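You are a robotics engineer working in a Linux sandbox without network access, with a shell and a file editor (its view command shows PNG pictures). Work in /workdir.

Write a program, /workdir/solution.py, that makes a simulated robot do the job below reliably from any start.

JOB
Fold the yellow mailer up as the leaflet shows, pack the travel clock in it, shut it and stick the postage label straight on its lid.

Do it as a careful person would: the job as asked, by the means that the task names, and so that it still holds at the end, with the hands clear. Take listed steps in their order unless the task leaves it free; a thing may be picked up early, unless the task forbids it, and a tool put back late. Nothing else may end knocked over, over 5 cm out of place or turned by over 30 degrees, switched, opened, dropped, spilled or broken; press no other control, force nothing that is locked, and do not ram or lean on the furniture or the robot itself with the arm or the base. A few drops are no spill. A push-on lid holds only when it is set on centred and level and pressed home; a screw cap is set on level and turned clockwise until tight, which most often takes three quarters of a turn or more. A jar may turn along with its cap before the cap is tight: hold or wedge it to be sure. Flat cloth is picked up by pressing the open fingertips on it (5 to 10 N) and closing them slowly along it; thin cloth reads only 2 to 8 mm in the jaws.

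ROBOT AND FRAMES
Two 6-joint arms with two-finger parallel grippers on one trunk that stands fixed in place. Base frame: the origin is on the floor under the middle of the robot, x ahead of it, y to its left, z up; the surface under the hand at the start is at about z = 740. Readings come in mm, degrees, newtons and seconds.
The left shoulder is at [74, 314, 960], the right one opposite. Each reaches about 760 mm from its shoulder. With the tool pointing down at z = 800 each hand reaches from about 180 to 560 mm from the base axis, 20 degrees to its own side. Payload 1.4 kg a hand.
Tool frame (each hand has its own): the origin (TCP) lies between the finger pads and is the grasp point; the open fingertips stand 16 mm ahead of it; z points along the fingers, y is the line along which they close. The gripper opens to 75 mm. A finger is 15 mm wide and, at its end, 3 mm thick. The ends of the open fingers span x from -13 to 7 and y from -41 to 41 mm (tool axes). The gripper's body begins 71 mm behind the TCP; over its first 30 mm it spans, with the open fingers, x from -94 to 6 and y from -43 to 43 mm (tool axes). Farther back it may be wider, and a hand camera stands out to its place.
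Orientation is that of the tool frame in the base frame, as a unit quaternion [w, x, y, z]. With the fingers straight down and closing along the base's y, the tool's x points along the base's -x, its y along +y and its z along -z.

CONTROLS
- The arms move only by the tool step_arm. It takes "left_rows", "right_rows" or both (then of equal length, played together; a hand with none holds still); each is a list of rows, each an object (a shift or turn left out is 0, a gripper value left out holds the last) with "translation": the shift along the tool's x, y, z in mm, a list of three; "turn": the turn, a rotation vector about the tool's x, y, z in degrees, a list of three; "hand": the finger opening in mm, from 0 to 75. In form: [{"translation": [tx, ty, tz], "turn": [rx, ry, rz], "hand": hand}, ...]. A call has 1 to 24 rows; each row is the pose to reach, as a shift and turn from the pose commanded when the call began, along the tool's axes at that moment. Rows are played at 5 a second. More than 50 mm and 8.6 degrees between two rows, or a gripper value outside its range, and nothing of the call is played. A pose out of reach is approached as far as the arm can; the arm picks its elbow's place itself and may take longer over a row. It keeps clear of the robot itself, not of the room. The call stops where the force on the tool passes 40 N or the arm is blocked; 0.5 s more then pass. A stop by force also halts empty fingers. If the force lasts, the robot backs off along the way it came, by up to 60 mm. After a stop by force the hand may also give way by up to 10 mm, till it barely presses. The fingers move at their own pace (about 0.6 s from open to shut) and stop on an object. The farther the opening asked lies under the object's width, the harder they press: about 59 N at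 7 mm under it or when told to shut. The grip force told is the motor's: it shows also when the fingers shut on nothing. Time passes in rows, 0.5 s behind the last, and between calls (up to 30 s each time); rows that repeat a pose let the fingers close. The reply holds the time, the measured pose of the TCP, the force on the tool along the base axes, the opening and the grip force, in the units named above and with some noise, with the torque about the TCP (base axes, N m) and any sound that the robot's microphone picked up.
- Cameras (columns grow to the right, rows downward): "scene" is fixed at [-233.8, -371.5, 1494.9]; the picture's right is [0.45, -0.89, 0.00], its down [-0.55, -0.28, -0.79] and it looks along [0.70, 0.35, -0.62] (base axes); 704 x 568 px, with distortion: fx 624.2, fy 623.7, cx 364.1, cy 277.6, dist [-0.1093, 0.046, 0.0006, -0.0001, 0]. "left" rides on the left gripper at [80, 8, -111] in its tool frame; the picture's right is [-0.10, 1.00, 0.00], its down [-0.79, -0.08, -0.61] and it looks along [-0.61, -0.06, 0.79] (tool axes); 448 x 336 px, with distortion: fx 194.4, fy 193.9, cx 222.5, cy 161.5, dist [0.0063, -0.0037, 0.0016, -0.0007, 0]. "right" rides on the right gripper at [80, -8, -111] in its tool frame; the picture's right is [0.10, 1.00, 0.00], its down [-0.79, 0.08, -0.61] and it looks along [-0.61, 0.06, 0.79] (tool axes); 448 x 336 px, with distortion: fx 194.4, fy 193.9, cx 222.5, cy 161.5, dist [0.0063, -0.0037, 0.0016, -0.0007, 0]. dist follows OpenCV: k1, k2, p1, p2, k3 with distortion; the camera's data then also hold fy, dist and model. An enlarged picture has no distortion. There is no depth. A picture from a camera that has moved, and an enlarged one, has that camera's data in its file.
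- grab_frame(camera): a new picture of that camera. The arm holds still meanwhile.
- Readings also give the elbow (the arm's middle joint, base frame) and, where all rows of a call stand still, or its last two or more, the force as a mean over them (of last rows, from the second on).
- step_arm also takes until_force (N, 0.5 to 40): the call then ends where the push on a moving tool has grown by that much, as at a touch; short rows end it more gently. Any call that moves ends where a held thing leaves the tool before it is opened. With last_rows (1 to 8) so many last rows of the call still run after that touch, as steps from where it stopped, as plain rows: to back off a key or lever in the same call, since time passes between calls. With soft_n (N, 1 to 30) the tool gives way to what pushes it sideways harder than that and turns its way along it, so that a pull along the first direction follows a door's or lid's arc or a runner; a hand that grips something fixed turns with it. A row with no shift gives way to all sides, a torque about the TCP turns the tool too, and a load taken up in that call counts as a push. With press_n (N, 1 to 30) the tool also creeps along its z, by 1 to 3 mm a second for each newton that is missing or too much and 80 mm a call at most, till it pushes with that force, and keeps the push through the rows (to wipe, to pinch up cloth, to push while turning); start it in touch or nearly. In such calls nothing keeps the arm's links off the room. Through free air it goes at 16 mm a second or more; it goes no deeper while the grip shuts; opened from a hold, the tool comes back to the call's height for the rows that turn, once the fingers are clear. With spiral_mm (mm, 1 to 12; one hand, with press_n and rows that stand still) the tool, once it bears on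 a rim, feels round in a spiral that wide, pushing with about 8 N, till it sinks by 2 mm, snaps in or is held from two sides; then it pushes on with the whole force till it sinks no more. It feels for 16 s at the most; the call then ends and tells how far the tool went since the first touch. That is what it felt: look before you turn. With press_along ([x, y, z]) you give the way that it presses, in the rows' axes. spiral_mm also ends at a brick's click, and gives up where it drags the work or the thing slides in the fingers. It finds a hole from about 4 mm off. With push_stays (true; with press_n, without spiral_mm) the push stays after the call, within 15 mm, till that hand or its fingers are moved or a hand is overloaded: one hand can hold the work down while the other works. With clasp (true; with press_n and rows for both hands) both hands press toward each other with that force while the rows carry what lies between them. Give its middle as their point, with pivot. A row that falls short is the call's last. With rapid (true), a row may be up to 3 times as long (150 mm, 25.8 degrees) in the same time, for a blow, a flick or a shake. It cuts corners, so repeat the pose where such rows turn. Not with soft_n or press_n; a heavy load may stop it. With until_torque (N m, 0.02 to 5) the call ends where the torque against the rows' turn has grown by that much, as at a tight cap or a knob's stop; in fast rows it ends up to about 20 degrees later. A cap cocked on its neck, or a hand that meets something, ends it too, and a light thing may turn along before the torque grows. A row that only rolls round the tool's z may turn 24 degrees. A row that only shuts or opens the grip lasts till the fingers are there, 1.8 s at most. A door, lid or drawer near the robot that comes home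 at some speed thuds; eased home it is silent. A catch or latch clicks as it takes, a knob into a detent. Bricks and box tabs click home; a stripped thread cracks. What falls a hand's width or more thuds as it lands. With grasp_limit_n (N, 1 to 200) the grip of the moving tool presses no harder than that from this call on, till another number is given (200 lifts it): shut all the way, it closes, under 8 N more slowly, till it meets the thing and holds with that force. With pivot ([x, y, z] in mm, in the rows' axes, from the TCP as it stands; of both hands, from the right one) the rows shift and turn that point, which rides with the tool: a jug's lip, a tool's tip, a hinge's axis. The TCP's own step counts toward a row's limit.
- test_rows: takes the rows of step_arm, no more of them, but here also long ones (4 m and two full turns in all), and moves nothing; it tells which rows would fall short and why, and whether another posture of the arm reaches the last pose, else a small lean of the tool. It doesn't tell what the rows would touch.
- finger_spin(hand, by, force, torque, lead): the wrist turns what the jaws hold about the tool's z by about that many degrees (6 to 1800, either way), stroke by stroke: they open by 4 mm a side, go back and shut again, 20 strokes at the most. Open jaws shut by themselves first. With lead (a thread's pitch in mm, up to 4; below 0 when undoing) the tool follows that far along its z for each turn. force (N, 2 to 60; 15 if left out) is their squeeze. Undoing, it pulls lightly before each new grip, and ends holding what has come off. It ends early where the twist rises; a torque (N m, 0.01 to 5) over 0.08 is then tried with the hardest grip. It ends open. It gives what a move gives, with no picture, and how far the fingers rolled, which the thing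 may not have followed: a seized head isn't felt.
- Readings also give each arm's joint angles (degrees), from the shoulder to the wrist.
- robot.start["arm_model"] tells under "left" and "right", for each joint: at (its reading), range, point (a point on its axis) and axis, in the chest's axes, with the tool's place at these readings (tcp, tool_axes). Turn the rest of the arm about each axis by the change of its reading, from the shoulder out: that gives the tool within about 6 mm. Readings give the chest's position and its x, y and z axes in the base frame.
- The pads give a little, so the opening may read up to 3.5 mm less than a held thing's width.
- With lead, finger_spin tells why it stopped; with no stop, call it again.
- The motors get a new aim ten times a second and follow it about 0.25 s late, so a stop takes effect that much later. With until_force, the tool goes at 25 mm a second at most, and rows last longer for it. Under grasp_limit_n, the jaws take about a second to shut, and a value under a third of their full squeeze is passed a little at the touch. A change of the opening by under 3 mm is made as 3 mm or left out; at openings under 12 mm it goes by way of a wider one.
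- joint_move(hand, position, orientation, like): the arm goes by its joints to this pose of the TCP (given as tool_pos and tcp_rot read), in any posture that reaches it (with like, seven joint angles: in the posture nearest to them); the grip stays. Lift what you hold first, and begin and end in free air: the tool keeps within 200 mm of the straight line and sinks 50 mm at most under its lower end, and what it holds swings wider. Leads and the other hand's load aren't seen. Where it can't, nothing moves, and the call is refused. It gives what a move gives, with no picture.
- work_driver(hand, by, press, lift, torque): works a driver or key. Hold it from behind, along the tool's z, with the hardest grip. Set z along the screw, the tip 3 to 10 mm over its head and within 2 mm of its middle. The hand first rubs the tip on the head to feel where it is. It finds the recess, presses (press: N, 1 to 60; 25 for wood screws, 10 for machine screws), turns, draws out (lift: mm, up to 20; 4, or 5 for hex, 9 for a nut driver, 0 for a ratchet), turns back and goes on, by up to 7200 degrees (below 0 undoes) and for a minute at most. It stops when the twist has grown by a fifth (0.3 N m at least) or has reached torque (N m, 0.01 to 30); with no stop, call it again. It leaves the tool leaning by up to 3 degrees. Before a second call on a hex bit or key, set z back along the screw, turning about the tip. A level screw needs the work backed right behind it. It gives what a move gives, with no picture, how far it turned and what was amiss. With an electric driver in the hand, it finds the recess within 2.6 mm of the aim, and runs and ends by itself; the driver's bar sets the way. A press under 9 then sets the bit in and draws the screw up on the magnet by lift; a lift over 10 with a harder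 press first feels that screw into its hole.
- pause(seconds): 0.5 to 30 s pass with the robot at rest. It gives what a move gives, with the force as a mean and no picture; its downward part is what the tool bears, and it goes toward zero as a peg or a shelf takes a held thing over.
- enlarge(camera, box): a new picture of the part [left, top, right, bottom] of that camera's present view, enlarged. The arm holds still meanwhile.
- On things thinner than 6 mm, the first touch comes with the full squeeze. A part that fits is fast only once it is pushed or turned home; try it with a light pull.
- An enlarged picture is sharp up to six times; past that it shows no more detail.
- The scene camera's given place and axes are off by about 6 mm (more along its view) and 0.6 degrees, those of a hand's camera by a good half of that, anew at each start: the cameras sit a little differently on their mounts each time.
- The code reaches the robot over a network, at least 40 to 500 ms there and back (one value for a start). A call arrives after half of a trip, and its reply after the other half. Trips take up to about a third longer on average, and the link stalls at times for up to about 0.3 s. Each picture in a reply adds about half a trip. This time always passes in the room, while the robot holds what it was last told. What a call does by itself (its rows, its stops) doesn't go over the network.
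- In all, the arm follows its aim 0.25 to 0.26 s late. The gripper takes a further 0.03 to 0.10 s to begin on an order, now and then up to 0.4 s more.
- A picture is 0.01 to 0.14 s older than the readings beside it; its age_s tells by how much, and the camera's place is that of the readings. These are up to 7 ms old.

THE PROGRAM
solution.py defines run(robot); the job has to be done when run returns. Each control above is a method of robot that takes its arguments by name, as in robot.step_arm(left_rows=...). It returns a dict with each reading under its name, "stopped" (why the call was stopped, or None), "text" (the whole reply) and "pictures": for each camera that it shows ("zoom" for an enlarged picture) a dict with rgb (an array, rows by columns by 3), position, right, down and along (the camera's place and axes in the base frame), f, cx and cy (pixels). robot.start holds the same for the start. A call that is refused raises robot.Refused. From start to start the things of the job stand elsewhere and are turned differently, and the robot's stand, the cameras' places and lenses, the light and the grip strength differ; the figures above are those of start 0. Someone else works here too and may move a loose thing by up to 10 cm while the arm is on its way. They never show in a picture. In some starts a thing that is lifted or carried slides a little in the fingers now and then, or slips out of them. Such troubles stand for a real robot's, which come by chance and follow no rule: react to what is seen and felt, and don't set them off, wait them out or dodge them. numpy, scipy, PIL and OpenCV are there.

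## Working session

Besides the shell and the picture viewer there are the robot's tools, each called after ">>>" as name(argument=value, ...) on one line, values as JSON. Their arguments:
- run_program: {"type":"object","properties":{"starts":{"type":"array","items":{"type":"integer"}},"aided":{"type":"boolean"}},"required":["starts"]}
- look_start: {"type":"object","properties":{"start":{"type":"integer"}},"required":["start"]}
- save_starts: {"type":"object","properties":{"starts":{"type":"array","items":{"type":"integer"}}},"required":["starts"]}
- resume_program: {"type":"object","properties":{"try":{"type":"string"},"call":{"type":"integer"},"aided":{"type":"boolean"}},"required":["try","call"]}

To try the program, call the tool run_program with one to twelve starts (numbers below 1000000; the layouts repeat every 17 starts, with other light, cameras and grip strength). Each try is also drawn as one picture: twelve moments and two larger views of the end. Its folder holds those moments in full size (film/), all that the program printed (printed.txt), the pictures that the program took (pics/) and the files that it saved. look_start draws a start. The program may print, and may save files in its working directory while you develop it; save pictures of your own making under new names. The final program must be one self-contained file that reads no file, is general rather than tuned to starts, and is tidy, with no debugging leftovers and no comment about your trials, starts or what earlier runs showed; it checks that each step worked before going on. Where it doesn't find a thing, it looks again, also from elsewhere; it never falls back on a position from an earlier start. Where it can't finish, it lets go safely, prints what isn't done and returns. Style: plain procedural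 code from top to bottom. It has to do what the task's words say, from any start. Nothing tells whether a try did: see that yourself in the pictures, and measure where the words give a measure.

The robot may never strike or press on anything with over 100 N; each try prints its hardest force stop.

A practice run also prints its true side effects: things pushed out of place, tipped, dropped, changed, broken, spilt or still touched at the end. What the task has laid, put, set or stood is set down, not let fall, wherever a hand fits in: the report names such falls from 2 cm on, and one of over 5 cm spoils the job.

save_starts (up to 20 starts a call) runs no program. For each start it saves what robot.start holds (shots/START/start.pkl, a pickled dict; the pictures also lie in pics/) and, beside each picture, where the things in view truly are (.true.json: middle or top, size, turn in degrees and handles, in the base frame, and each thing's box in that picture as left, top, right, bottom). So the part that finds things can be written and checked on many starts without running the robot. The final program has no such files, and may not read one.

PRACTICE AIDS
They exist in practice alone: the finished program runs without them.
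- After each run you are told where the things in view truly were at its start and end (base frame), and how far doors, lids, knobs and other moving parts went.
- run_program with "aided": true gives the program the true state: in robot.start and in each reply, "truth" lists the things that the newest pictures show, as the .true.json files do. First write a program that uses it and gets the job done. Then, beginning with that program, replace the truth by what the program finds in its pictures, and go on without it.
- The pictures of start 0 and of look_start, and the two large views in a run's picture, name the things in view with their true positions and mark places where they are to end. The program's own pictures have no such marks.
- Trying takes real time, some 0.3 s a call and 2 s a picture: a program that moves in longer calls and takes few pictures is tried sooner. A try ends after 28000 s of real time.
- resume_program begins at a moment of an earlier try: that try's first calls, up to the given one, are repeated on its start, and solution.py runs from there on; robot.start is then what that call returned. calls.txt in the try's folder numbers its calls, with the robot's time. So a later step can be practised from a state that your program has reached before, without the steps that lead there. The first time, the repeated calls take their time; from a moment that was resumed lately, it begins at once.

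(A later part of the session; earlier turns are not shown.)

```bash
cd /workdir && cat src/j_main.py; for s in 421 423 424 413 414 418 412 409 416 420 422 415; do echo $s $(grep -ciE "thud|left the tool|leaves|blocked" runs/105_start$s/calls.txt); done; head -5 runs/105_start412/calls.txt | cut -c1-300
```

```text
# ---------------------------------------------------------------- the job

def inspect(ranges=None, shapes=()):
    """Look at the mailer with both hands, from other places too if it is not made out."""
    low, shapes = S['angles']['back'] < 55, [dict(S['angles']), *shapes]
    for aside, heading, distance in ((0, 45, 120), (25, 25, 150), (35, 65, 140)):
        attempt(move, *[(watch(side, (70 + aside, 70 * low, 25), heading, 28, distance), None, 75) for side in SIDES])
        anchor()
        views = [prepare(look(side)) for side in SIDES]
        if survey(views, ranges or {}, shapes) > .7:
            return views
    raise Failed('the mailer is not in the shape expected')


def keep_in_place():
    """Bring the mailer back to the working place if it has wandered off; the later steps allow more slack."""
    off, slack = inv(S['place']) @ S['M'], 1 + ('right outer' in S['locked']) + (S['angles']['lid'] > 60)
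    if S['angles']['front'] > 55 and not (abs(off[0, 3]) < 12 * slack and -6 - slack < off[1, 3] < 17 * slack and abs(yaw_of(off)) < 4 * slack):
        attempt(slide_box, S['place'])
        inspect({'lid': (20, 92), 'tuck': (30, 102)} if S['angles']['lid'] > 20 else None)


def attempt(step, *args):
    """Do a step; where an arm is held up, let go and give None."""
    try:
        return step(*args)
    except Halted:
        let_go()


def perform(ranges, step, *args):
    """Do a step on the mailer and look at what came of it; ranges tells which creases may have moved and how far."""
    keep_in_place()
    before = dict(S['angles'])
    attempt(step, *args)
    return inspect(ranges, [before, {name: (angle + S['angles'][name]) / 2 for name, angle in before.items()}])


def achieve(least, ranges, step, *args):
    """Repeat a step until the pictures show these creases folded at least so far."""
    for tries_left in range(5, -1, -1):
        if all(S['angles'][name] >= angle for name, angle in least.items()):
            return
        if tries_left:
            perform({**{name: (-8, 100) for name in least}, **ranges}, step, *args)
    raise Failed('these parts would not stay folded: ' + ', '.join(least))


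def table_edge(views):
    """How far ahead the table begins, in front of the working place."""
    x, y = np.meshgrid(np.arange(210, max(apply(S['M'], RIM)[:, 0].min() + 20, 240), 2), np.arange(-40, 161, 20))
    edges = []
    for view in views:
        light = np.log(10 + sample(np.float32(view['rgb'].max(2)), project(view, np.dstack([x, y, np.full(x.shape, TABLE)]))))
        places, heights = strongest(light[:, 6:] - light[:, :-6], x[0, 3:-3])
        edges += list(np.where(heights > .15, places, 0))
    return np.median(edges)


def choose_place():
    """Choose where both hands reach all round the mailer, clear of the label feeder. A clock in the way is set aside."""
    feeder = apply(find_label(), [(e[0], e[1] + 39, 0) for e in edge_points(rectangle([120, 124]), 8)])
    clock = seek('left', spot_clock, 'clock')[:3, 3]
    x = np.clip(S['edge'] + 52, 365, 380)
    least = np.max(feeder[:, 1] + np.interp(feeder[:, 0] - x, [5, 40, 205, 235], [294, 250, 244, 140]))
    most = clock[1] - np.interp(clock[0] - x, [70, 120], [265, 205])
    y = np.clip(max(least, min(50, most)), 0, 193)
    note('place', S['edge'], least, most, x, y)
    if y > most + 8:
        attempt(move_clock, [x + 120, max(clock[1], y + 230)])
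    S['place'] = flat(x, y, -90)


def lay_out():
    """Calibrate the arms roughly, slide the blank near the working place, and calibrate them finely there."""
    calibrate(4, 45)
    S['edge'] = table_edge(find_blank())
    choose_place()
    find_blank()
    slide_blank(flat(max(328, S['edge'] + 12), S['place'][1, 3], -90))
    calibrate(11, 0)
    choose_place()
    return True


def prepare_table():
    if not any(attempt(lay_out) for _ in range(3)):
        raise Failed('the arms were held up again and again')


def raise_walls():
    achieve({'left wing': 30}, {}, raise_wing)
    achieve({'back': 22, 'front': 11}, {'left wing': (20, 72)}, break_creases)
    achieve({'back': 70}, {'lid': (-8, 24), 'left wing': (20, 72)}, set_back_wall)
    achieve({'front': 60}, {'front': (0, 84)}, set_front_wall)


def ears(side, value):
    return {side + ' front ear': value, side + ' back ear': value}


def turn_ears_in(side, least):
    """Fold a side's ears until they rest so far in that the rising side wall does not wedge under them."""
    ranges = {**ears(side, (-8, 100)), 'front': (54, 86), 'back': (58, 86), side + ' wing': (-20, 60)}
    for angle in (least, 72):
        if any(S['angles'][name] < angle for name in ears(side, None)):
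            perform(ranges, fold_ears, side, angle)
    achieve(ears(side, 60), ranges, fold_ears, side, 60)


def close_side(side):
    wall = side + ' outer'
    for tries in range(6):
        if S['angles'][wall] < 25:
            turn_ears_in(side, 83 if tries else 74)
            perform({wall: (-8, 100)}, raise_side_wall, side)
        if S['angles'][wall] >= 25:
            perform({wall: (0, 92), side + ' inner': (0, 120), **ears(OTHER[side], (20, 100))}, lock_side_wall, side)
        if wall in S['locked']:
            return
    raise Failed('the %s wall did not click home' % side)


def close_sides():
    S['place'][0, 3] = np.interp(S['place'][1, 3], [110, 190], [388, 380])
    for side in SIDES:
        turn_ears_in(side, 74)
    for side in SIDES:
        close_side(side)


def pack():
    S['place'] = flat(380, np.interp(S['place'][1, 3], [20, 60, 190], [20, 60, 90]), -90)
    for _ in range(4):
        if clock_packed(perform({'left wing': (-40, 40), 'right wing': (-40, 40)}, pack_clock)):
            return
    raise Failed('the clock did not get into the mailer')


def shut():
    for side in SIDES:
        achieve({side + ' wing': 68}, {}, fold_wing, side)
    achieve({'tuck': 47}, {'lid': (-8, 24)}, bend_tuck)
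    for _ in range(4):
        achieve({'lid': 66}, {'tuck': (30, 102)}, lower_lid)
        attempt(press_lid)
        inspect({'lid': (20, 92), 'tuck': (30, 102)})
        if S['angles']['lid'] > 85:
            keep_in_place()
            for side in SIDES:
                attempt(press_roll, side)
            inspect({'lid': (20, 92)})
        if S['angles']['lid'] > 85:
            return
    raise Failed('the lid would not stay shut')


def stick_label():
    keep_in_place()
    for _ in range(3):
        L = attempt(take_label)
        if L is not None:
            attempt(lay_label, L)
            if all(fit_label(view, label_goal(), LYING) is None for view in inspect()):
                raise Failed('the label does not lie flat on the lid')
            return
    raise Failed('the label could not be taken from the feeder')


def let_go():
    """Take the load off both hands, open them and bring them up and away."""
    for side in SIDES:
        settle(side)
    for way in ('open', 'back', 'up', 'away'):
        for side in SIDES:
            T, gap = S['aim'][side], opening(side) + 22 * (opening(side) > S['hand'][side] + 1)
            stop = {'open': [T, (T, None, gap)], 'back': raised(T @ pose(-25 * Z), 15), 'up': raised(T, max(0, 930 - T[2, 3])),
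                    'away': (tip_at([300, 50 - SIGN[side] * 270, 970], hand_axes(side, 20, 15)), None, 75)}[way]
            try:
                go(side, stop, rows=3, grasp_limit_n=200)
            except Halted:
                settle(side)
        if way in ('up', 'away'):
            anchor()


def run(robot):
    steps = [(prepare_table, 'laying out the blank'), (raise_walls, 'raising the front and back walls'),
             (close_sides, 'closing the side walls'), (pack, 'packing the clock'), (shut, 'shutting the lid'),
             (stick_label, 'sticking on the label')]
    begin(robot)
    try:
        while steps:
            steps[0][0]()
            steps.pop(0)
        print('The mailer is folded, packed, shut and labelled.')
    except (Failed, robot.Refused) as trouble:
        print('Stopped: %s. Not done: %s.' % (trouble, ', '.join(name for _, name in steps)))
    let_go()
421 0
423 0
424 0
413 0
414 0
418 0
412 0
409 0
416 0
420 0
422 0
415 0
1 2.2 s step_arm
2 2.6 s grab_frame
3 3.2 s grab_frame
4 4.5 s grab_frame
5 7.0 s step_arm
```

```bash
cd /workdir && grep -nE "note\(|dev_|checkpoint" solution.py; diff solution.py final_v3.py && echo clean-and-same
```

```text
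clean-and-same
```

>>> run_program(starts=[510,512,513,519,521,520,516,515,523,526])

```text
start 510: the program ran to its end; ended at 1214 s after 524 calls; force stops 0; side effects: none; picture: runs/106_start510/film.png
truly, at the start (base frame, mm): yellow mailer middle [297.0, 98.0, 741.0], turned -72.0 degrees; travel clock middle [406.0, 403.0, 752.0], turned -163.0 degrees; yellow mailer inside top [300.0, 99.0, 743.0], turned -72.0 degrees; postage label middle [423.0, -301.0, 815.0], turned -68.0 degrees; letter box door of flat 8 middle [242.0, -546.0, 1007.0], turned to 0.0 degrees (shut 0.0, open 88.0); letter flap of flat 8 middle [242.0, -546.0, 1040.0], turned to -0.0 degrees (shut 0.0, open 80.0); letter box lock of flat 7 middle [412.0, -560.0, 990.0], turned to 0.0 degrees (shut 0.0, open 90.0); letter box lock of flat 8 middle [142.0, -560.0, 990.0], turned to 0.0 degrees (shut 0.0, open 90.0); letter box door of flat 6 middle [242.0, -546.0, 1132.0], turned to 0.0 degrees (shut 0.0, open 88.0); letter flap of flat 6 middle [242.0, -546.0, 1165.0], turned to -0.0 degrees (shut 0.0, open 80.0); letter box door of flat 7 middle [512.0, -546.0, 1007.0], turned to 0.0 degrees (shut 0.0, open 88.0); letter flap of flat 7 middle [512.0, -546.0, 1040.0], turned to -0.0 degrees (shut 0.0, open 80.0); yellow mailer left outer wall middle [262.0, 205.0, 741.0], turned to -0.0 degrees (shut 90.0, open 0.0); yellow mailer left wall top middle [254.0, 231.0, 741.0], turned to -0.0 degrees (shut 90.0, open 0.0); label feeder middle [461.0, -285.0, 777.0], turned -68.0 degrees; yellow mailer left back ear middle [335.0, 222.0, 741.0], turned to 0.0 degrees (shut 90.0, open 0.0)
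truly, at the end (base frame, mm): yellow mailer middle [362.0, 44.0, 741.0], turned -89.0 degrees; yellow mailer inside top [366.0, 44.0, 743.0], turned -89.0 degrees; postage label middle [362.0, 23.0, 789.0], turned -89.0 degrees; yellow mailer left wall top middle [360.0, 130.0, 789.0], turned to 93.3 degrees (shut 90.0, open 0.0); yellow mailer right wall top middle [364.0, -41.0, 789.0], turned to 93.9 degrees (shut 90.0, open 0.0); label feeder middle [461.0, -285.0, 777.0], turned -68.0 degrees; yellow mailer left outer wall middle [360.0, 133.0, 766.0], turned to 89.4 degrees (shut 90.0, open 0.0); yellow mailer right outer wall middle [364.0, -44.0, 766.0], turned to 89.4 degrees (shut 90.0, open 0.0); yellow mailer right lid wing middle [364.0, -33.0, 770.0], turned to 88.6 degrees (shut 90.0, open 0.0); yellow mailer left lid wing middle [360.0, 122.0, 770.0], turned to 88.6 degrees (shut 90.0, open 0.0); yellow mailer left inner wall middle [360.0, 126.0, 766.0], turned to 85.8 degrees (shut 90.0, open 0.0); yellow mailer right inner wall middle [364.0, -37.0, 766.0], turned to 85.2 degrees (shut 90.0, open 0.0); yellow mailer right back ear middle [393.0, -40.0, 764.0], turned to 89.4 degrees (shut 90.0, open 0.0); letter box door of flat 8 middle [242.0, -546.0, 1007.0], turned to 0.0 degrees (shut 0.0, open 88.0); letter flap of flat 8 middle [242.0, -546.0, 1040.0], turned to -0.0 degrees (shut 0.0, open 80.0); yellow mailer lid middle [363.0, 44.0, 787.0], turned to 91.5 degrees (shut 90.0, open 0.0)
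truly, parts that move: letter box door of flat 8 turns from 0 (shut) to 88 (open) degrees: 0 at the start, 0 to 0 on the way, 0 at the end; letter flap of flat 8 turns from 0 (shut) to 80 (open) degrees: -0 at the start, -0 to -0 on the way, -0 at the end; letter box lock of flat 7 turns from 0 (shut) to 90 (open) degrees: 0 at the start, 0 to 0 on the way, 0 at the end; letter box lock of flat 8 turns from 0 (shut) to 90 (open) degrees: 0 at the start, 0 to 0 on the way, 0 at the end; letter box door of flat 6 turns from 0 (shut) to 88 (open) degrees: 0 at the start, 0 to 0 on the way, 0 at the end; letter flap of flat 6 turns from 0 (shut) to 80 (open) degrees: -0 at the start, -0 to -0 on the way, -0 at the end; letter box door of flat 7 turns from 0 (shut) to 88 (open) degrees: 0 at the start, 0 to 0 on the way, 0 at the end; letter flap of flat 7 turns from 0 (shut) to 80 (open) degrees: -0 at the start, -0 to -0 on the way, -0 at the end
The mailer is folded, packed, shut and labelled.

start 512: the program ran to its end; ended at 1067 s after 517 calls; force stops 0; side effects: none; picture: runs/106_start512/film.png
truly, at the start (base frame, mm): yellow mailer middle [453.0, -25.0, 741.0], turned -84.0 degrees; travel clock middle [529.0, 404.0, 752.0], turned -66.0 degrees; yellow mailer inside top [457.0, -25.0, 743.0], turned -84.0 degrees; postage label middle [553.0, -321.0, 815.0], turned -61.0 degrees; yellow mailer right front ear middle [392.0, -140.0, 741.0], turned to -0.0 degrees (shut 90.0, open 0.0); yellow mailer front wall middle [379.0, -34.0, 741.0], turned to 0.0 degrees (shut 90.0, open 0.0); yellow mailer right outer wall middle [466.0, -137.0, 741.0], turned to -0.0 degrees (shut 90.0, open 0.0); yellow mailer right wall top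 middle [469.0, -164.0, 741.0], turned to 0.0 degrees (shut 90.0, open 0.0); yellow mailer right inner wall middle [472.0, -191.0, 741.0], turned to 0.0 degrees (shut 90.0, open 0.0); yellow mailer left front ear middle [368.0, 73.0, 741.0], turned to -0.0 degrees (shut 90.0, open 0.0); yellow mailer right back ear middle [539.0, -123.0, 741.0], turned to 0.0 degrees (shut 90.0, open 0.0); yellow mailer back wall middle [529.0, -17.0, 741.0], turned to -0.0 degrees (shut 90.0, open 0.0); yellow mailer left outer wall middle [441.0, 87.0, 741.0], turned to -0.0 degrees (shut 90.0, open 0.0); letter box door of flat 8 middle [392.0, -546.0, 1007.0], turned to 0.0 degrees (shut 0.0, open 88.0); letter flap of flat 8 middle [392.0, -546.0, 1040.0], turned to -0.0 degrees (shut 0.0, open 80.0); letter box lock of flat 8 middle [292.0, -560.0, 990.0], turned to 0.0 degrees (shut 0.0, open 90.0)
truly, at the end (base frame, mm): yellow mailer middle [384.0, 46.0, 741.0], turned -88.0 degrees; yellow mailer inside top [388.0, 46.0, 743.0], turned -88.0 degrees; postage label middle [387.0, 27.0, 789.0], turned -88.0 degrees; yellow mailer left wall top middle [381.0, 131.0, 789.0], turned to 91.6 degrees (shut 90.0, open 0.0); yellow mailer right wall top middle [387.0, -39.0, 789.0], turned to 94.7 degrees (shut 90.0, open 0.0); yellow mailer left outer wall middle [381.0, 134.0, 766.0], turned to 89.4 degrees (shut 90.0, open 0.0); yellow mailer left lid wing middle [381.0, 123.0, 770.0], turned to 88.6 degrees (shut 90.0, open 0.0); yellow mailer left inner wall middle [381.0, 127.0, 766.0], turned to 87.6 degrees (shut 90.0, open 0.0); yellow mailer right outer wall middle [387.0, -43.0, 766.0], turned to 89.4 degrees (shut 90.0, open 0.0); yellow mailer right lid wing middle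 [387.0, -31.0, 770.0], turned to 88.6 degrees (shut 90.0, open 0.0); yellow mailer right inner wall middle [387.0, -35.0, 766.0], turned to 84.4 degrees (shut 90.0, open 0.0); yellow mailer right back ear middle [416.0, -38.0, 764.0], turned to 89.4 degrees (shut 90.0, open 0.0); letter box lock of flat 8 middle [292.0, -560.0, 990.0], turned to 0.0 degrees (shut 0.0, open 90.0); letter box door of flat 8 middle [392.0, -546.0, 1007.0], turned to 0.0 degrees (shut 0.0, open 88.0); yellow mailer lid middle [384.0, 46.0, 787.0], turned to 91.4 degrees (shut 90.0, open 0.0); letter flap of flat 8 middle [392.0, -546.0, 1040.0], turned to -0.0 degrees (shut 0.0, open 80.0)
truly, parts that move: yellow mailer right front ear turns from 90 (shut) to 0 (open) degrees: -0 at the start, -2.1 to 138.6 on the way, 89.4 at the end; yellow mailer front wall turns from 90 (shut) to 0 (open) degrees: 0 at the start, 0 to 135.4 on the way, 89.3 at the end; yellow mailer right outer wall turns from 90 (shut) to 0 (open) degrees: -0 at the start, -0 to 90.6 on the way, 89.4 at the end; yellow mailer right wall top turns from 90 (shut) to 0 (open) degrees: 0 at the start, 0 to 98.9 on the way, 94.7 at the end; yellow mailer right inner wall turns from 90 (shut) to 0 (open) degrees: 0 at the start, 0 to 107.3 on the way, 84.4 at the end; yellow mailer left front ear turns from 90 (shut) to 0 (open) degrees: -0 at the start, -2.1 to 141 on the way, 89.4 at the end; yellow mailer right back ear turns from 90 (shut) to 0 (open) degrees: 0 at the start, -6.8 to 136.3 on the way, 89.4 at the end; yellow mailer back wall turns from 90 (shut) to 0 (open) degrees: -0 at the start, -0 to 91.6 on the way, 91.2 at the end
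The mailer is folded, packed, shut and labelled.

start 513: the program ran to its end; ended at 1154 s after 517 calls; force stops 0; side effects: none; picture: runs/106_start513/film.png
truly, at the start (base frame, mm): yellow mailer middle [422.0, 139.0, 741.0], turned -104.0 degrees; travel clock middle [386.0, 424.0, 752.0], turned 29.0 degrees; yellow mailer inside top [426.0, 138.0, 743.0], turned -104.0 degrees; postage label middle [471.0, -230.0, 815.0], turned -64.0 degrees; letter box door of flat 8 middle [292.0, -496.0, 1007.0], turned to 0.0 degrees (shut 0.0, open 88.0); letter flap of flat 8 middle [292.0, -496.0, 1040.0], turned to -0.0 degrees (shut 0.0, open 80.0); letter box lock of flat 8 middle [192.0, -510.0, 990.0], turned to 0.0 degrees (shut 0.0, open 90.0); letter box lock of flat 7 middle [462.0, -510.0, 990.0], turned to 0.0 degrees (shut 0.0, open 90.0); letter box door of flat 6 middle [292.0, -496.0, 1132.0], turned to 0.0 degrees (shut 0.0, open 88.0); yellow mailer left front ear middle [376.0, 261.0, 741.0], turned to -0.0 degrees (shut 90.0, open 0.0); yellow mailer left outer wall middle [450.0, 248.0, 741.0], turned to -0.0 degrees (shut 90.0, open 0.0); letter flap of flat 6 middle [292.0, -496.0, 1165.0], turned to -0.0 degrees (shut 0.0, open 80.0); yellow mailer left wall top middle [456.0, 275.0, 741.0], turned to -0.0 degrees (shut 90.0, open 0.0); yellow mailer front wall middle [349.0, 158.0, 741.0], turned to 0.0 degrees (shut 90.0, open 0.0); yellow mailer left inner wall middle [463.0, 301.0, 741.0], turned to 0.0 degrees (shut 90.0, open 0.0); yellow mailer left back ear middle [520.0, 225.0, 741.0], turned to 0.0 degrees (shut 90.0, open 0.0)
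truly, at the end (base frame, mm): yellow mailer middle [380.0, 66.0, 741.0], turned -91.0 degrees; yellow mailer inside top [384.0, 66.0, 743.0], turned -91.0 degrees; postage label middle [383.0, 46.0, 789.0], turned -91.0 degrees; yellow mailer left wall top middle [380.0, 151.0, 789.0], turned to 93.5 degrees (shut 90.0, open 0.0); letter box door of flat 8 middle [292.0, -496.0, 1007.0], turned to 0.0 degrees (shut 0.0, open 88.0); letter flap of flat 8 middle [292.0, -496.0, 1040.0], turned to -0.0 degrees (shut 0.0, open 80.0); yellow mailer left outer wall middle [380.0, 155.0, 766.0], turned to 89.4 degrees (shut 90.0, open 0.0); yellow mailer left lid wing middle [380.0, 144.0, 770.0], turned to 88.6 degrees (shut 90.0, open 0.0); yellow mailer left inner wall middle [380.0, 148.0, 766.0], turned to 85.6 degrees (shut 90.0, open 0.0); yellow mailer right wall top middle [379.0, -19.0, 789.0], turned to 93.9 degrees (shut 90.0, open 0.0); label feeder middle [508.0, -212.0, 777.0], turned -64.0 degrees; letter box lock of flat 8 middle [192.0, -510.0, 990.0], turned to 0.0 degrees (shut 0.0, open 90.0); letter box door of flat 6 middle [292.0, -496.0, 1132.0], turned to 0.0 degrees (shut 0.0, open 88.0); yellow mailer right outer wall middle [379.0, -22.0, 766.0], turned to 89.4 degrees (shut 90.0, open 0.0); yellow mailer right lid wing middle [379.0, -11.0, 770.0], turned to 88.6 degrees (shut 90.0, open 0.0); yellow mailer right inner wall middle [379.0, -15.0, 766.0], turned to 85.3 degrees (shut 90.0, open 0.0)
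truly, parts that move: letter box door of flat 8 turns from 0 (shut) to 88 (open) degrees: 0 at the start, 0 to 0 on the way, 0 at the end; letter flap of flat 8 turns from 0 (shut) to 80 (open) degrees: -0 at the start, -0 to -0 on the way, -0 at the end; letter box lock of flat 8 turns from 0 (shut) to 90 (open) degrees: 0 at the start, 0 to 0 on the way, 0 at the end; letter box lock of flat 7 turns from 0 (shut) to 90 (open) degrees: 0 at the start, 0 to 0 on the way, 0 at the end; letter box door of flat 6 turns from 0 (shut) to 88 (open) degrees: 0 at the start, 0 to 0 on the way, 0 at the end; yellow mailer left front ear turns from 90 (shut) to 0 (open) degrees: -0 at the start, -1.4 to 147.4 on the way, 89.4 at the end; yellow mailer left outer wall turns from 90 (shut) to 0 (open) degrees: -0 at the start, -0 to 94.4 on the way, 89.4 at the end; letter flap of flat 6 turns from 0 (shut) to 80 (open) degrees: -0 at the start, -0 to -0 on the way, -0 at the end
The mailer is folded, packed, shut and labelled.

start 519: the program ran to its end; ended at 1071 s after 508 calls; force stops 0; side effects: none; picture: runs/106_start519/film.png
truly, at the start (base frame, mm): yellow mailer middle [428.0, -49.0, 741.0], turned -89.0 degrees; travel clock middle [496.0, 345.0, 752.0], turned 95.0 degrees; yellow mailer inside top [432.0, -49.0, 743.0], turned -89.0 degrees; postage label middle [583.0, -326.0, 815.0], turned -109.0 degrees; letter box lock of flat 8 middle [292.0, -610.0, 990.0], turned to 0.0 degrees (shut 0.0, open 90.0); letter box door of flat 8 middle [392.0, -596.0, 1007.0], turned to 0.0 degrees (shut 0.0, open 88.0); letter flap of flat 8 middle [392.0, -596.0, 1040.0], turned to -0.0 degrees (shut 0.0, open 80.0); yellow mailer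 left inner wall middle [424.0, 117.0, 741.0], turned to 0.0 degrees (shut 90.0, open 0.0); yellow mailer left wall top middle [425.0, 91.0, 741.0], turned to -0.0 degrees (shut 90.0, open 0.0); yellow mailer left front ear middle [351.0, 56.0, 741.0], turned to -0.0 degrees (shut 90.0, open 0.0); yellow mailer left outer wall middle [425.0, 64.0, 741.0], turned to -0.0 degrees (shut 90.0, open 0.0); yellow mailer left back ear middle [499.0, 60.0, 741.0], turned to 0.0 degrees (shut 90.0, open 0.0); yellow mailer front wall middle [353.0, -51.0, 741.0], turned to 0.0 degrees (shut 90.0, open 0.0); yellow mailer left lid wing middle [576.0, 49.0, 741.0], turned to 0.0 degrees (shut 90.0, open 0.0); yellow mailer back wall middle [503.0, -47.0, 741.0], turned to -0.0 degrees (shut 90.0, open 0.0); yellow mailer lid middle [577.0, -46.0, 741.0], turned to -0.0 degrees (shut 90.0, open 0.0)
truly, at the end (base frame, mm): yellow mailer middle [391.0, 54.0, 741.0], turned -88.0 degrees; yellow mailer inside top [395.0, 54.0, 743.0], turned -88.0 degrees; postage label middle [392.0, 32.0, 789.0], turned -88.0 degrees; yellow mailer left wall top middle [389.0, 139.0, 789.0], turned to 93.5 degrees (shut 90.0, open 0.0); yellow mailer left outer wall middle [388.0, 142.0, 766.0], turned to 89.4 degrees (shut 90.0, open 0.0); yellow mailer right wall top middle [394.0, -32.0, 789.0], turned to 94.7 degrees (shut 90.0, open 0.0); yellow mailer left lid wing middle [389.0, 131.0, 770.0], turned to 88.6 degrees (shut 90.0, open 0.0); yellow mailer left inner wall middle [389.0, 135.0, 766.0], turned to 85.6 degrees (shut 90.0, open 0.0); yellow mailer right outer wall middle [394.0, -35.0, 766.0], turned to 89.4 degrees (shut 90.0, open 0.0); yellow mailer right lid wing middle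 [394.0, -24.0, 770.0], turned to 88.6 degrees (shut 90.0, open 0.0); yellow mailer right inner wall middle [394.0, -28.0, 766.0], turned to 84.4 degrees (shut 90.0, open 0.0); yellow mailer right back ear middle [423.0, -30.0, 764.0], turned to 89.4 degrees (shut 90.0, open 0.0); yellow mailer lid middle [392.0, 54.0, 787.0], turned to 91.4 degrees (shut 90.0, open 0.0); yellow mailer front wall middle [340.0, 52.0, 765.0], turned to 89.3 degrees (shut 90.0, open 0.0); yellow mailer tuck flap middle [343.0, 52.0, 764.0], turned to 88.0 degrees (shut 90.0, open 0.0); yellow mailer back wall middle [442.0, 55.0, 766.0], turned to 91.2 degrees (shut 90.0, open 0.0)
truly, parts that move: letter box lock of flat 8 turns from 0 (shut) to 90 (open) degrees: 0 at the start, 0 to 0 on the way, 0 at the end; letter box door of flat 8 turns from 0 (shut) to 88 (open) degrees: 0 at the start, 0 to 0 on the way, 0 at the end; letter flap of flat 8 turns from 0 (shut) to 80 (open) degrees: -0 at the start, -0 to -0 on the way, -0 at the end; yellow mailer left inner wall turns from 90 (shut) to 0 (open) degrees: 0 at the start, 0 to 121.5 on the way, 85.6 at the end; yellow mailer left wall top turns from 90 (shut) to 0 (open) degrees: -0 at the start, -0.1 to 95 on the way, 93.5 at the end; yellow mailer left front ear turns from 90 (shut) to 0 (open) degrees: -0 at the start, -1.6 to 148.1 on the way, 89.4 at the end; yellow mailer left outer wall turns from 90 (shut) to 0 (open) degrees: -0 at the start, -0 to 92.6 on the way, 89.4 at the end; yellow mailer left back ear turns from 90 (shut) to 0 (open) degrees: 0 at the start, -6.8 to 134.9 on the way, 89.4 at the end
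The mailer is folded, packed, shut and labelled.

start 521: the program ran to its end; ended at 1223 s after 517 calls; force stops 0; side effects: none; picture: runs/106_start521/film.png
truly, at the start (base frame, mm): yellow mailer middle [457.0, 163.0, 741.0], turned -62.0 degrees; travel clock middle [508.0, 414.0, 752.0], turned 157.0 degrees; yellow mailer inside top [461.0, 165.0, 743.0], turned -62.0 degrees; postage label middle [538.0, -241.0, 815.0], turned -106.0 degrees; letter box door of flat 8 middle [342.0, -496.0, 1007.0], turned to 0.0 degrees (shut 0.0, open 88.0); letter box lock of flat 8 middle [242.0, -510.0, 990.0], turned to 0.0 degrees (shut 0.0, open 90.0); letter flap of flat 8 middle [342.0, -496.0, 1040.0], turned to -0.0 degrees (shut 0.0, open 80.0); letter box door of flat 6 middle [342.0, -496.0, 1132.0], turned to 0.0 degrees (shut 0.0, open 88.0); letter box lock of flat 7 middle [512.0, -510.0, 990.0], turned to 0.0 degrees (shut 0.0, open 90.0); letter box door of flat 7 middle [612.0, -496.0, 1007.0], turned to 0.0 degrees (shut 0.0, open 88.0); label feeder middle [577.0, -252.0, 777.0], turned -106.0 degrees; yellow mailer left inner wall middle [378.0, 309.0, 741.0], turned to 0.0 degrees (shut 90.0, open 0.0); yellow mailer left wall top middle [390.0, 286.0, 741.0], turned to -0.0 degrees (shut 90.0, open 0.0); yellow mailer left outer wall middle [403.0, 262.0, 741.0], turned to -0.0 degrees (shut 90.0, open 0.0); yellow mailer left back ear middle [471.0, 292.0, 741.0], turned to 0.0 degrees (shut 90.0, open 0.0); yellow mailer left front ear middle [341.0, 221.0, 741.0], turned to -0.0 degrees (shut 90.0, open 0.0)
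truly, at the end (base frame, mm): yellow mailer middle [374.0, 65.0, 741.0], turned -88.0 degrees; yellow mailer inside top [378.0, 65.0, 743.0], turned -88.0 degrees; postage label middle [375.0, 43.0, 789.0], turned -88.0 degrees; yellow mailer left wall top middle [370.0, 150.0, 789.0], turned to 93.5 degrees (shut 90.0, open 0.0); letter box door of flat 8 middle [342.0, -496.0, 1007.0], turned to 0.0 degrees (shut 0.0, open 88.0); yellow mailer left outer wall middle [370.0, 153.0, 766.0], turned to 89.4 degrees (shut 90.0, open 0.0); letter flap of flat 8 middle [342.0, -496.0, 1040.0], turned to -0.0 degrees (shut 0.0, open 80.0); yellow mailer left lid wing middle [371.0, 142.0, 770.0], turned to 88.6 degrees (shut 90.0, open 0.0); yellow mailer left inner wall middle [370.0, 146.0, 766.0], turned to 85.6 degrees (shut 90.0, open 0.0); yellow mailer right wall top middle [377.0, -20.0, 789.0], turned to 94.7 degrees (shut 90.0, open 0.0); letter box lock of flat 8 middle [242.0, -510.0, 990.0], turned to 0.0 degrees (shut 0.0, open 90.0); yellow mailer right outer wall middle [377.0, -24.0, 766.0], turned to 89.4 degrees (shut 90.0, open 0.0); yellow mailer right lid wing middle [377.0, -12.0, 770.0], turned to 88.6 degrees (shut 90.0, open 0.0); yellow mailer right inner wall middle [377.0, -16.0, 766.0], turned to 84.5 degrees (shut 90.0, open 0.0); letter box door of flat 6 middle [342.0, -496.0, 1132.0], turned to 0.0 degrees (shut 0.0, open 88.0); yellow mailer right back ear middle [406.0, -19.0, 764.0], turned to 89.4 degrees (shut 90.0, open 0.0)
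truly, parts that move: letter box door of flat 8 turns from 0 (shut) to 88 (open) degrees: 0 at the start, 0 to 0 on the way, 0 at the end; letter box lock of flat 8 turns from 0 (shut) to 90 (open) degrees: 0 at the start, 0 to 0 on the way, 0 at the end; letter flap of flat 8 turns from 0 (shut) to 80 (open) degrees: -0 at the start, -0 to -0 on the way, -0 at the end; letter box door of flat 6 turns from 0 (shut) to 88 (open) degrees: 0 at the start, 0 to 0 on the way, 0 at the end; letter box lock of flat 7 turns from 0 (shut) to 90 (open) degrees: 0 at the start, 0 to 0 on the way, 0 at the end; letter box door of flat 7 turns from 0 (shut) to 88 (open) degrees: 0 at the start, 0 to 0 on the way, 0 at the end; yellow mailer left inner wall turns from 90 (shut) to 0 (open) degrees: 0 at the start, 0 to 121.1 on the way, 85.6 at the end; yellow mailer left wall top turns from 90 (shut) to 0 (open) degrees: -0 at the start, -0.1 to 94.9 on the way, 93.5 at the end
The mailer is folded, packed, shut and labelled.

start 520: the program ran to its end; ended at 1155 s after 557 calls; force stops 0; side effects: none; picture: runs/106_start520/film.png
truly, at the start (base frame, mm): yellow mailer middle [270.0, 215.0, 741.0], turned -96.0 degrees; travel clock middle [319.0, 456.0, 752.0], turned 26.0 degrees; yellow mailer inside top [274.0, 215.0, 743.0], turned -96.0 degrees; postage label middle [411.0, -120.0, 815.0], turned -87.0 degrees; yellow mailer left outer wall middle [282.0, 327.0, 741.0], turned to -0.0 degrees (shut 90.0, open 0.0); yellow mailer left wall top middle [285.0, 354.0, 741.0], turned to -0.0 degrees (shut 90.0, open 0.0); yellow mailer right inner wall middle [252.0, 50.0, 741.0], turned to 0.0 degrees (shut 90.0, open 0.0); yellow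 mailer left back ear middle [355.0, 314.0, 741.0], turned to 0.0 degrees (shut 90.0, open 0.0); yellow mailer left inner wall middle [288.0, 381.0, 741.0], turned to 0.0 degrees (shut 90.0, open 0.0); yellow mailer right wall top middle [255.0, 76.0, 741.0], turned to 0.0 degrees (shut 90.0, open 0.0); yellow mailer left front ear middle [208.0, 329.0, 741.0], turned to -0.0 degrees (shut 90.0, open 0.0); yellow mailer right outer wall middle [258.0, 103.0, 741.0], turned to -0.0 degrees (shut 90.0, open 0.0); yellow mailer right back ear middle [332.0, 101.0, 741.0], turned to 0.0 degrees (shut 90.0, open 0.0); yellow mailer back wall middle [345.0, 207.0, 741.0], turned to -0.0 degrees (shut 90.0, open 0.0); yellow mailer front wall middle [195.0, 223.0, 741.0], turned to 0.0 degrees (shut 90.0, open 0.0); yellow mailer left lid wing middle [430.0, 293.0, 741.0], turned to 0.0 degrees (shut 90.0, open 0.0)
truly, at the end (base frame, mm): yellow mailer middle [380.0, 86.0, 741.0], turned -87.0 degrees; yellow mailer inside top [384.0, 86.0, 743.0], turned -87.0 degrees; postage label middle [381.0, 67.0, 789.0], turned -87.0 degrees; letter box lock of flat 7 middle [362.0, -460.0, 990.0], turned to 0.0 degrees (shut 0.0, open 90.0); yellow mailer left wall top middle [375.0, 171.0, 790.0], turned to 90.2 degrees (shut 90.0, open 0.0); letter box door of flat 8 middle [192.0, -446.0, 1007.0], turned to 0.0 degrees (shut 0.0, open 88.0); letter flap of flat 8 middle [192.0, -446.0, 1040.0], turned to -0.0 degrees (shut 0.0, open 80.0); yellow mailer left outer wall middle [374.0, 174.0, 766.0], turned to 89.4 degrees (shut 90.0, open 0.0); yellow mailer left lid wing middle [375.0, 163.0, 770.0], turned to 88.6 degrees (shut 90.0, open 0.0); letter box door of flat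 7 middle [462.0, -446.0, 1007.0], turned to 0.0 degrees (shut 0.0, open 88.0); yellow mailer left inner wall middle [375.0, 167.0, 766.0], turned to 89.0 degrees (shut 90.0, open 0.0); label feeder middle [452.0, -119.0, 777.0], turned -87.0 degrees; letter box lock of flat 5 middle [362.0, -460.0, 1115.0], turned to 0.0 degrees (shut 0.0, open 90.0); letter flap of flat 7 middle [462.0, -446.0, 1040.0], turned to -0.0 degrees (shut 0.0, open 80.0); letter box door of flat 6 middle [192.0, -446.0, 1132.0], turned to 0.0 degrees (shut 0.0, open 88.0); yellow mailer right wall top middle [385.0, 1.0, 789.0], turned to 94.8 degrees (shut 90.0, open 0.0)
truly, parts that move: yellow mailer left outer wall turns from 90 (shut) to 0 (open) degrees: -0 at the start, -0.1 to 93.2 on the way, 89.4 at the end; yellow mailer left wall top turns from 90 (shut) to 0 (open) degrees: -0 at the start, -0.1 to 91.6 on the way, 90.2 at the end; yellow mailer right inner wall turns from 90 (shut) to 0 (open) degrees: 0 at the start, 0 to 101.3 on the way, 84.3 at the end; yellow mailer left back ear turns from 90 (shut) to 0 (open) degrees: 0 at the start, -6.5 to 129.4 on the way, 89.4 at the end; yellow mailer left inner wall turns from 90 (shut) to 0 (open) degrees: 0 at the start, 0 to 122.3 on the way, 89 at the end; yellow mailer right wall top turns from 90 (shut) to 0 (open) degrees: 0 at the start, 0 to 94.9 on the way, 94.8 at the end; yellow mailer left front ear turns from 90 (shut) to 0 (open) degrees: -0 at the start, -1.1 to 144.9 on the way, 89.4 at the end; yellow mailer right outer wall turns from 90 (shut) to 0 (open) degrees: -0 at the start, -0 to 90.7 on the way, 89.4 at the end
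The mailer is folded, packed, shut and labelled.

start 516: the program ran to its end; ended at 1219 s after 537 calls; force stops 0; side effects: none; picture: runs/106_start516/film.png
truly, at the start (base frame, mm): yellow mailer middle [282.0, 45.0, 741.0], turned -92.0 degrees; travel clock middle [341.0, 452.0, 752.0], turned 136.0 degrees; yellow mailer inside top [286.0, 45.0, 743.0], turned -92.0 degrees; postage label middle [366.0, -165.0, 815.0], turned -124.0 degrees; yellow mailer right outer wall middle [278.0, -67.0, 741.0], turned to -0.0 degrees (shut 90.0, open 0.0); yellow mailer right wall top middle [277.0, -94.0, 741.0], turned to 0.0 degrees (shut 90.0, open 0.0); yellow mailer left inner wall middle [289.0, 212.0, 741.0], turned to 0.0 degrees (shut 90.0, open 0.0); yellow mailer right front ear middle [204.0, -59.0, 741.0], turned to -0.0 degrees (shut 90.0, open 0.0); yellow mailer right inner wall middle [276.0, -121.0, 741.0], turned to 0.0 degrees (shut 90.0, open 0.0); yellow mailer right back ear middle [352.0, -64.0, 741.0], turned to 0.0 degrees (shut 90.0, open 0.0); yellow mailer left wall top middle [288.0, 185.0, 741.0], turned to -0.0 degrees (shut 90.0, open 0.0); yellow mailer front wall middle [207.0, 48.0, 741.0], turned to 0.0 degrees (shut 90.0, open 0.0); yellow mailer left outer wall middle [287.0, 158.0, 741.0], turned to -0.0 degrees (shut 90.0, open 0.0); yellow mailer back wall middle [358.0, 42.0, 741.0], turned to -0.0 degrees (shut 90.0, open 0.0); yellow mailer left front ear middle [212.0, 155.0, 741.0], turned to -0.0 degrees (shut 90.0, open 0.0); yellow mailer left back ear middle [360.0, 149.0, 741.0], turned to 0.0 degrees (shut 90.0, open 0.0)
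truly, at the end (base frame, mm): yellow mailer middle [366.0, 88.0, 741.0], turned -88.0 degrees; yellow mailer inside top [370.0, 88.0, 743.0], turned -88.0 degrees; postage label middle [369.0, 69.0, 789.0], turned -88.0 degrees; label feeder middle [400.0, -188.0, 777.0], turned -124.0 degrees; yellow mailer left wall top middle [363.0, 173.0, 789.0], turned to 92.6 degrees (shut 90.0, open 0.0); yellow mailer left outer wall middle [363.0, 176.0, 766.0], turned to 89.4 degrees (shut 90.0, open 0.0); yellow mailer left lid wing middle [364.0, 165.0, 770.0], turned to 88.6 degrees (shut 90.0, open 0.0); yellow mailer left inner wall middle [363.0, 169.0, 766.0], turned to 86.5 degrees (shut 90.0, open 0.0); letter box door of flat 8 middle [192.0, -496.0, 1007.0], turned to 0.0 degrees (shut 0.0, open 88.0); letter box lock of flat 7 middle [362.0, -510.0, 990.0], turned to 0.0 degrees (shut 0.0, open 90.0); letter flap of flat 8 middle [192.0, -496.0, 1040.0], turned to -0.0 degrees (shut 0.0, open 80.0); yellow mailer right wall top middle [370.0, 3.0, 789.0], turned to 94.9 degrees (shut 90.0, open 0.0); yellow mailer lid middle [367.0, 88.0, 787.0], turned to 91.5 degrees (shut 90.0, open 0.0); yellow mailer right outer wall middle [370.0, -1.0, 766.0], turned to 89.4 degrees (shut 90.0, open 0.0); yellow mailer front wall middle [315.0, 86.0, 765.0], turned to 89.4 degrees (shut 90.0, open 0.0); yellow mailer tuck flap middle [318.0, 86.0, 764.0], turned to 88.0 degrees (shut 90.0, open 0.0)
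truly, parts that move: yellow mailer right outer wall turns from 90 (shut) to 0 (open) degrees: -0 at the start, -0 to 90.6 on the way, 89.4 at the end; yellow mailer right wall top turns from 90 (shut) to 0 (open) degrees: 0 at the start, 0 to 99 on the way, 94.9 at the end; yellow mailer left inner wall turns from 90 (shut) to 0 (open) degrees: 0 at the start, 0 to 122.3 on the way, 86.5 at the end; yellow mailer right front ear turns from 90 (shut) to 0 (open) degrees: -0 at the start, -1.5 to 136.7 on the way, 89.4 at the end; yellow mailer right inner wall turns from 90 (shut) to 0 (open) degrees: 0 at the start, 0 to 102.6 on the way, 84.3 at the end; yellow mailer right back ear turns from 90 (shut) to 0 (open) degrees: 0 at the start, -6.8 to 133.1 on the way, 89.4 at the end; yellow mailer left wall top turns from 90 (shut) to 0 (open) degrees: -0 at the start, -0.1 to 94.1 on the way, 92.6 at the end; yellow mailer front wall turns from 90 (shut) to 0 (open) degrees: 0 at the start, 0 to 135.1 on the way, 89.4 at the end
The mailer is folded, packed, shut and labelled.

start 515: the program ran to its end; ended at 1051 s after 525 calls; force stops 1, the hardest at 40 N; side effects: none; picture: runs/106_start515/film.png
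truly, at the start (base frame, mm): yellow mailer middle [317.0, 93.0, 741.0], turned -110.0 degrees; travel clock middle [331.0, 342.0, 752.0], turned 95.0 degrees; yellow mailer inside top [321.0, 91.0, 743.0], turned -110.0 degrees; postage label middle [385.0, -232.0, 815.0], turned -67.0 degrees; yellow mailer right inner wall middle [262.0, -64.0, 741.0], turned to 0.0 degrees (shut 90.0, open 0.0); yellow mailer right wall top middle [270.0, -39.0, 741.0], turned to 0.0 degrees (shut 90.0, open 0.0); yellow mailer left outer wall middle [355.0, 199.0, 741.0], turned to -0.0 degrees (shut 90.0, open 0.0); yellow mailer left wall top middle [364.0, 224.0, 741.0], turned to -0.0 degrees (shut 90.0, open 0.0); yellow mailer right outer wall middle [280.0, -13.0, 741.0], turned to -0.0 degrees (shut 90.0, open 0.0); yellow mailer left inner wall middle [373.0, 249.0, 741.0], turned to 0.0 degrees (shut 90.0, open 0.0); yellow mailer left front ear middle [283.0, 218.0, 741.0], turned to -0.0 degrees (shut 90.0, open 0.0); yellow mailer right back ear middle [351.0, -33.0, 741.0], turned to 0.0 degrees (shut 90.0, open 0.0); yellow mailer right front ear middle [212.0, 17.0, 741.0], turned to -0.0 degrees (shut 90.0, open 0.0); yellow mailer left back ear middle [423.0, 169.0, 741.0], turned to 0.0 degrees (shut 90.0, open 0.0); yellow mailer front wall middle [246.0, 118.0, 741.0], turned to 0.0 degrees (shut 90.0, open 0.0); yellow mailer back wall middle [389.0, 67.0, 741.0], turned to -0.0 degrees (shut 90.0, open 0.0)
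truly, at the end (base frame, mm): yellow mailer middle [378.0, 70.0, 741.0], turned -90.0 degrees; yellow mailer inside top [382.0, 70.0, 743.0], turned -90.0 degrees; postage label middle [381.0, 51.0, 789.0], turned -90.0 degrees; label feeder middle [423.0, -216.0, 777.0], turned -67.0 degrees; yellow mailer left wall top middle [379.0, 155.0, 789.0], turned to 93.6 degrees (shut 90.0, open 0.0); yellow mailer left outer wall middle [379.0, 158.0, 766.0], turned to 89.4 degrees (shut 90.0, open 0.0); yellow mailer left lid wing middle [379.0, 147.0, 770.0], turned to 88.6 degrees (shut 90.0, open 0.0); yellow mailer left inner wall middle [379.0, 151.0, 766.0], turned to 85.6 degrees (shut 90.0, open 0.0); yellow mailer right wall top middle [378.0, -15.0, 789.0], turned to 94.8 degrees (shut 90.0, open 0.0); yellow mailer right outer wall middle [377.0, -19.0, 766.0], turned to 89.4 degrees (shut 90.0, open 0.0); yellow mailer right lid wing middle [378.0, -8.0, 770.0], turned to 88.6 degrees (shut 90.0, open 0.0); yellow mailer right inner wall middle [378.0, -12.0, 766.0], turned to 84.3 degrees (shut 90.0, open 0.0); yellow mailer right back ear middle [406.0, -15.0, 764.0], turned to 89.4 degrees (shut 90.0, open 0.0); yellow mailer lid middle [379.0, 70.0, 787.0], turned to 91.5 degrees (shut 90.0, open 0.0); yellow mailer front wall middle [326.0, 70.0, 765.0], turned to 89.3 degrees (shut 90.0, open 0.0); yellow mailer tuck flap middle [329.0, 70.0, 764.0], turned to 88.0 degrees (shut 90.0, open 0.0)
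truly, parts that move: yellow mailer right inner wall turns from 90 (shut) to 0 (open) degrees: 0 at the start, 0 to 109.1 on the way, 84.3 at the end; yellow mailer right wall top turns from 90 (shut) to 0 (open) degrees: 0 at the start, 0 to 98.4 on the way, 94.8 at the end; yellow mailer left outer wall turns from 90 (shut) to 0 (open) degrees: -0 at the start, -0 to 93.9 on the way, 89.4 at the end; yellow mailer left wall top turns from 90 (shut) to 0 (open) degrees: -0 at the start, -0.1 to 93.6 on the way, 93.6 at the end; yellow mailer right outer wall turns from 90 (shut) to 0 (open) degrees: -0 at the start, -0 to 90.6 on the way, 89.4 at the end; yellow mailer left inner wall turns from 90 (shut) to 0 (open) degrees: 0 at the start, 0 to 122.5 on the way, 85.6 at the end; yellow mailer left front ear turns from 90 (shut) to 0 (open) degrees: -0 at the start, -1.7 to 149.8 on the way, 89.4 at the end; yellow mailer right back ear turns from 90 (shut) to 0 (open) degrees: 0 at the start, -6.8 to 134 on the way, 89.4 at the end
The mailer is folded, packed, shut and labelled.

start 523: the program ran to its end; ended at 1136 s after 547 calls; force stops 0; side effects: none; picture: runs/106_start523/film.png
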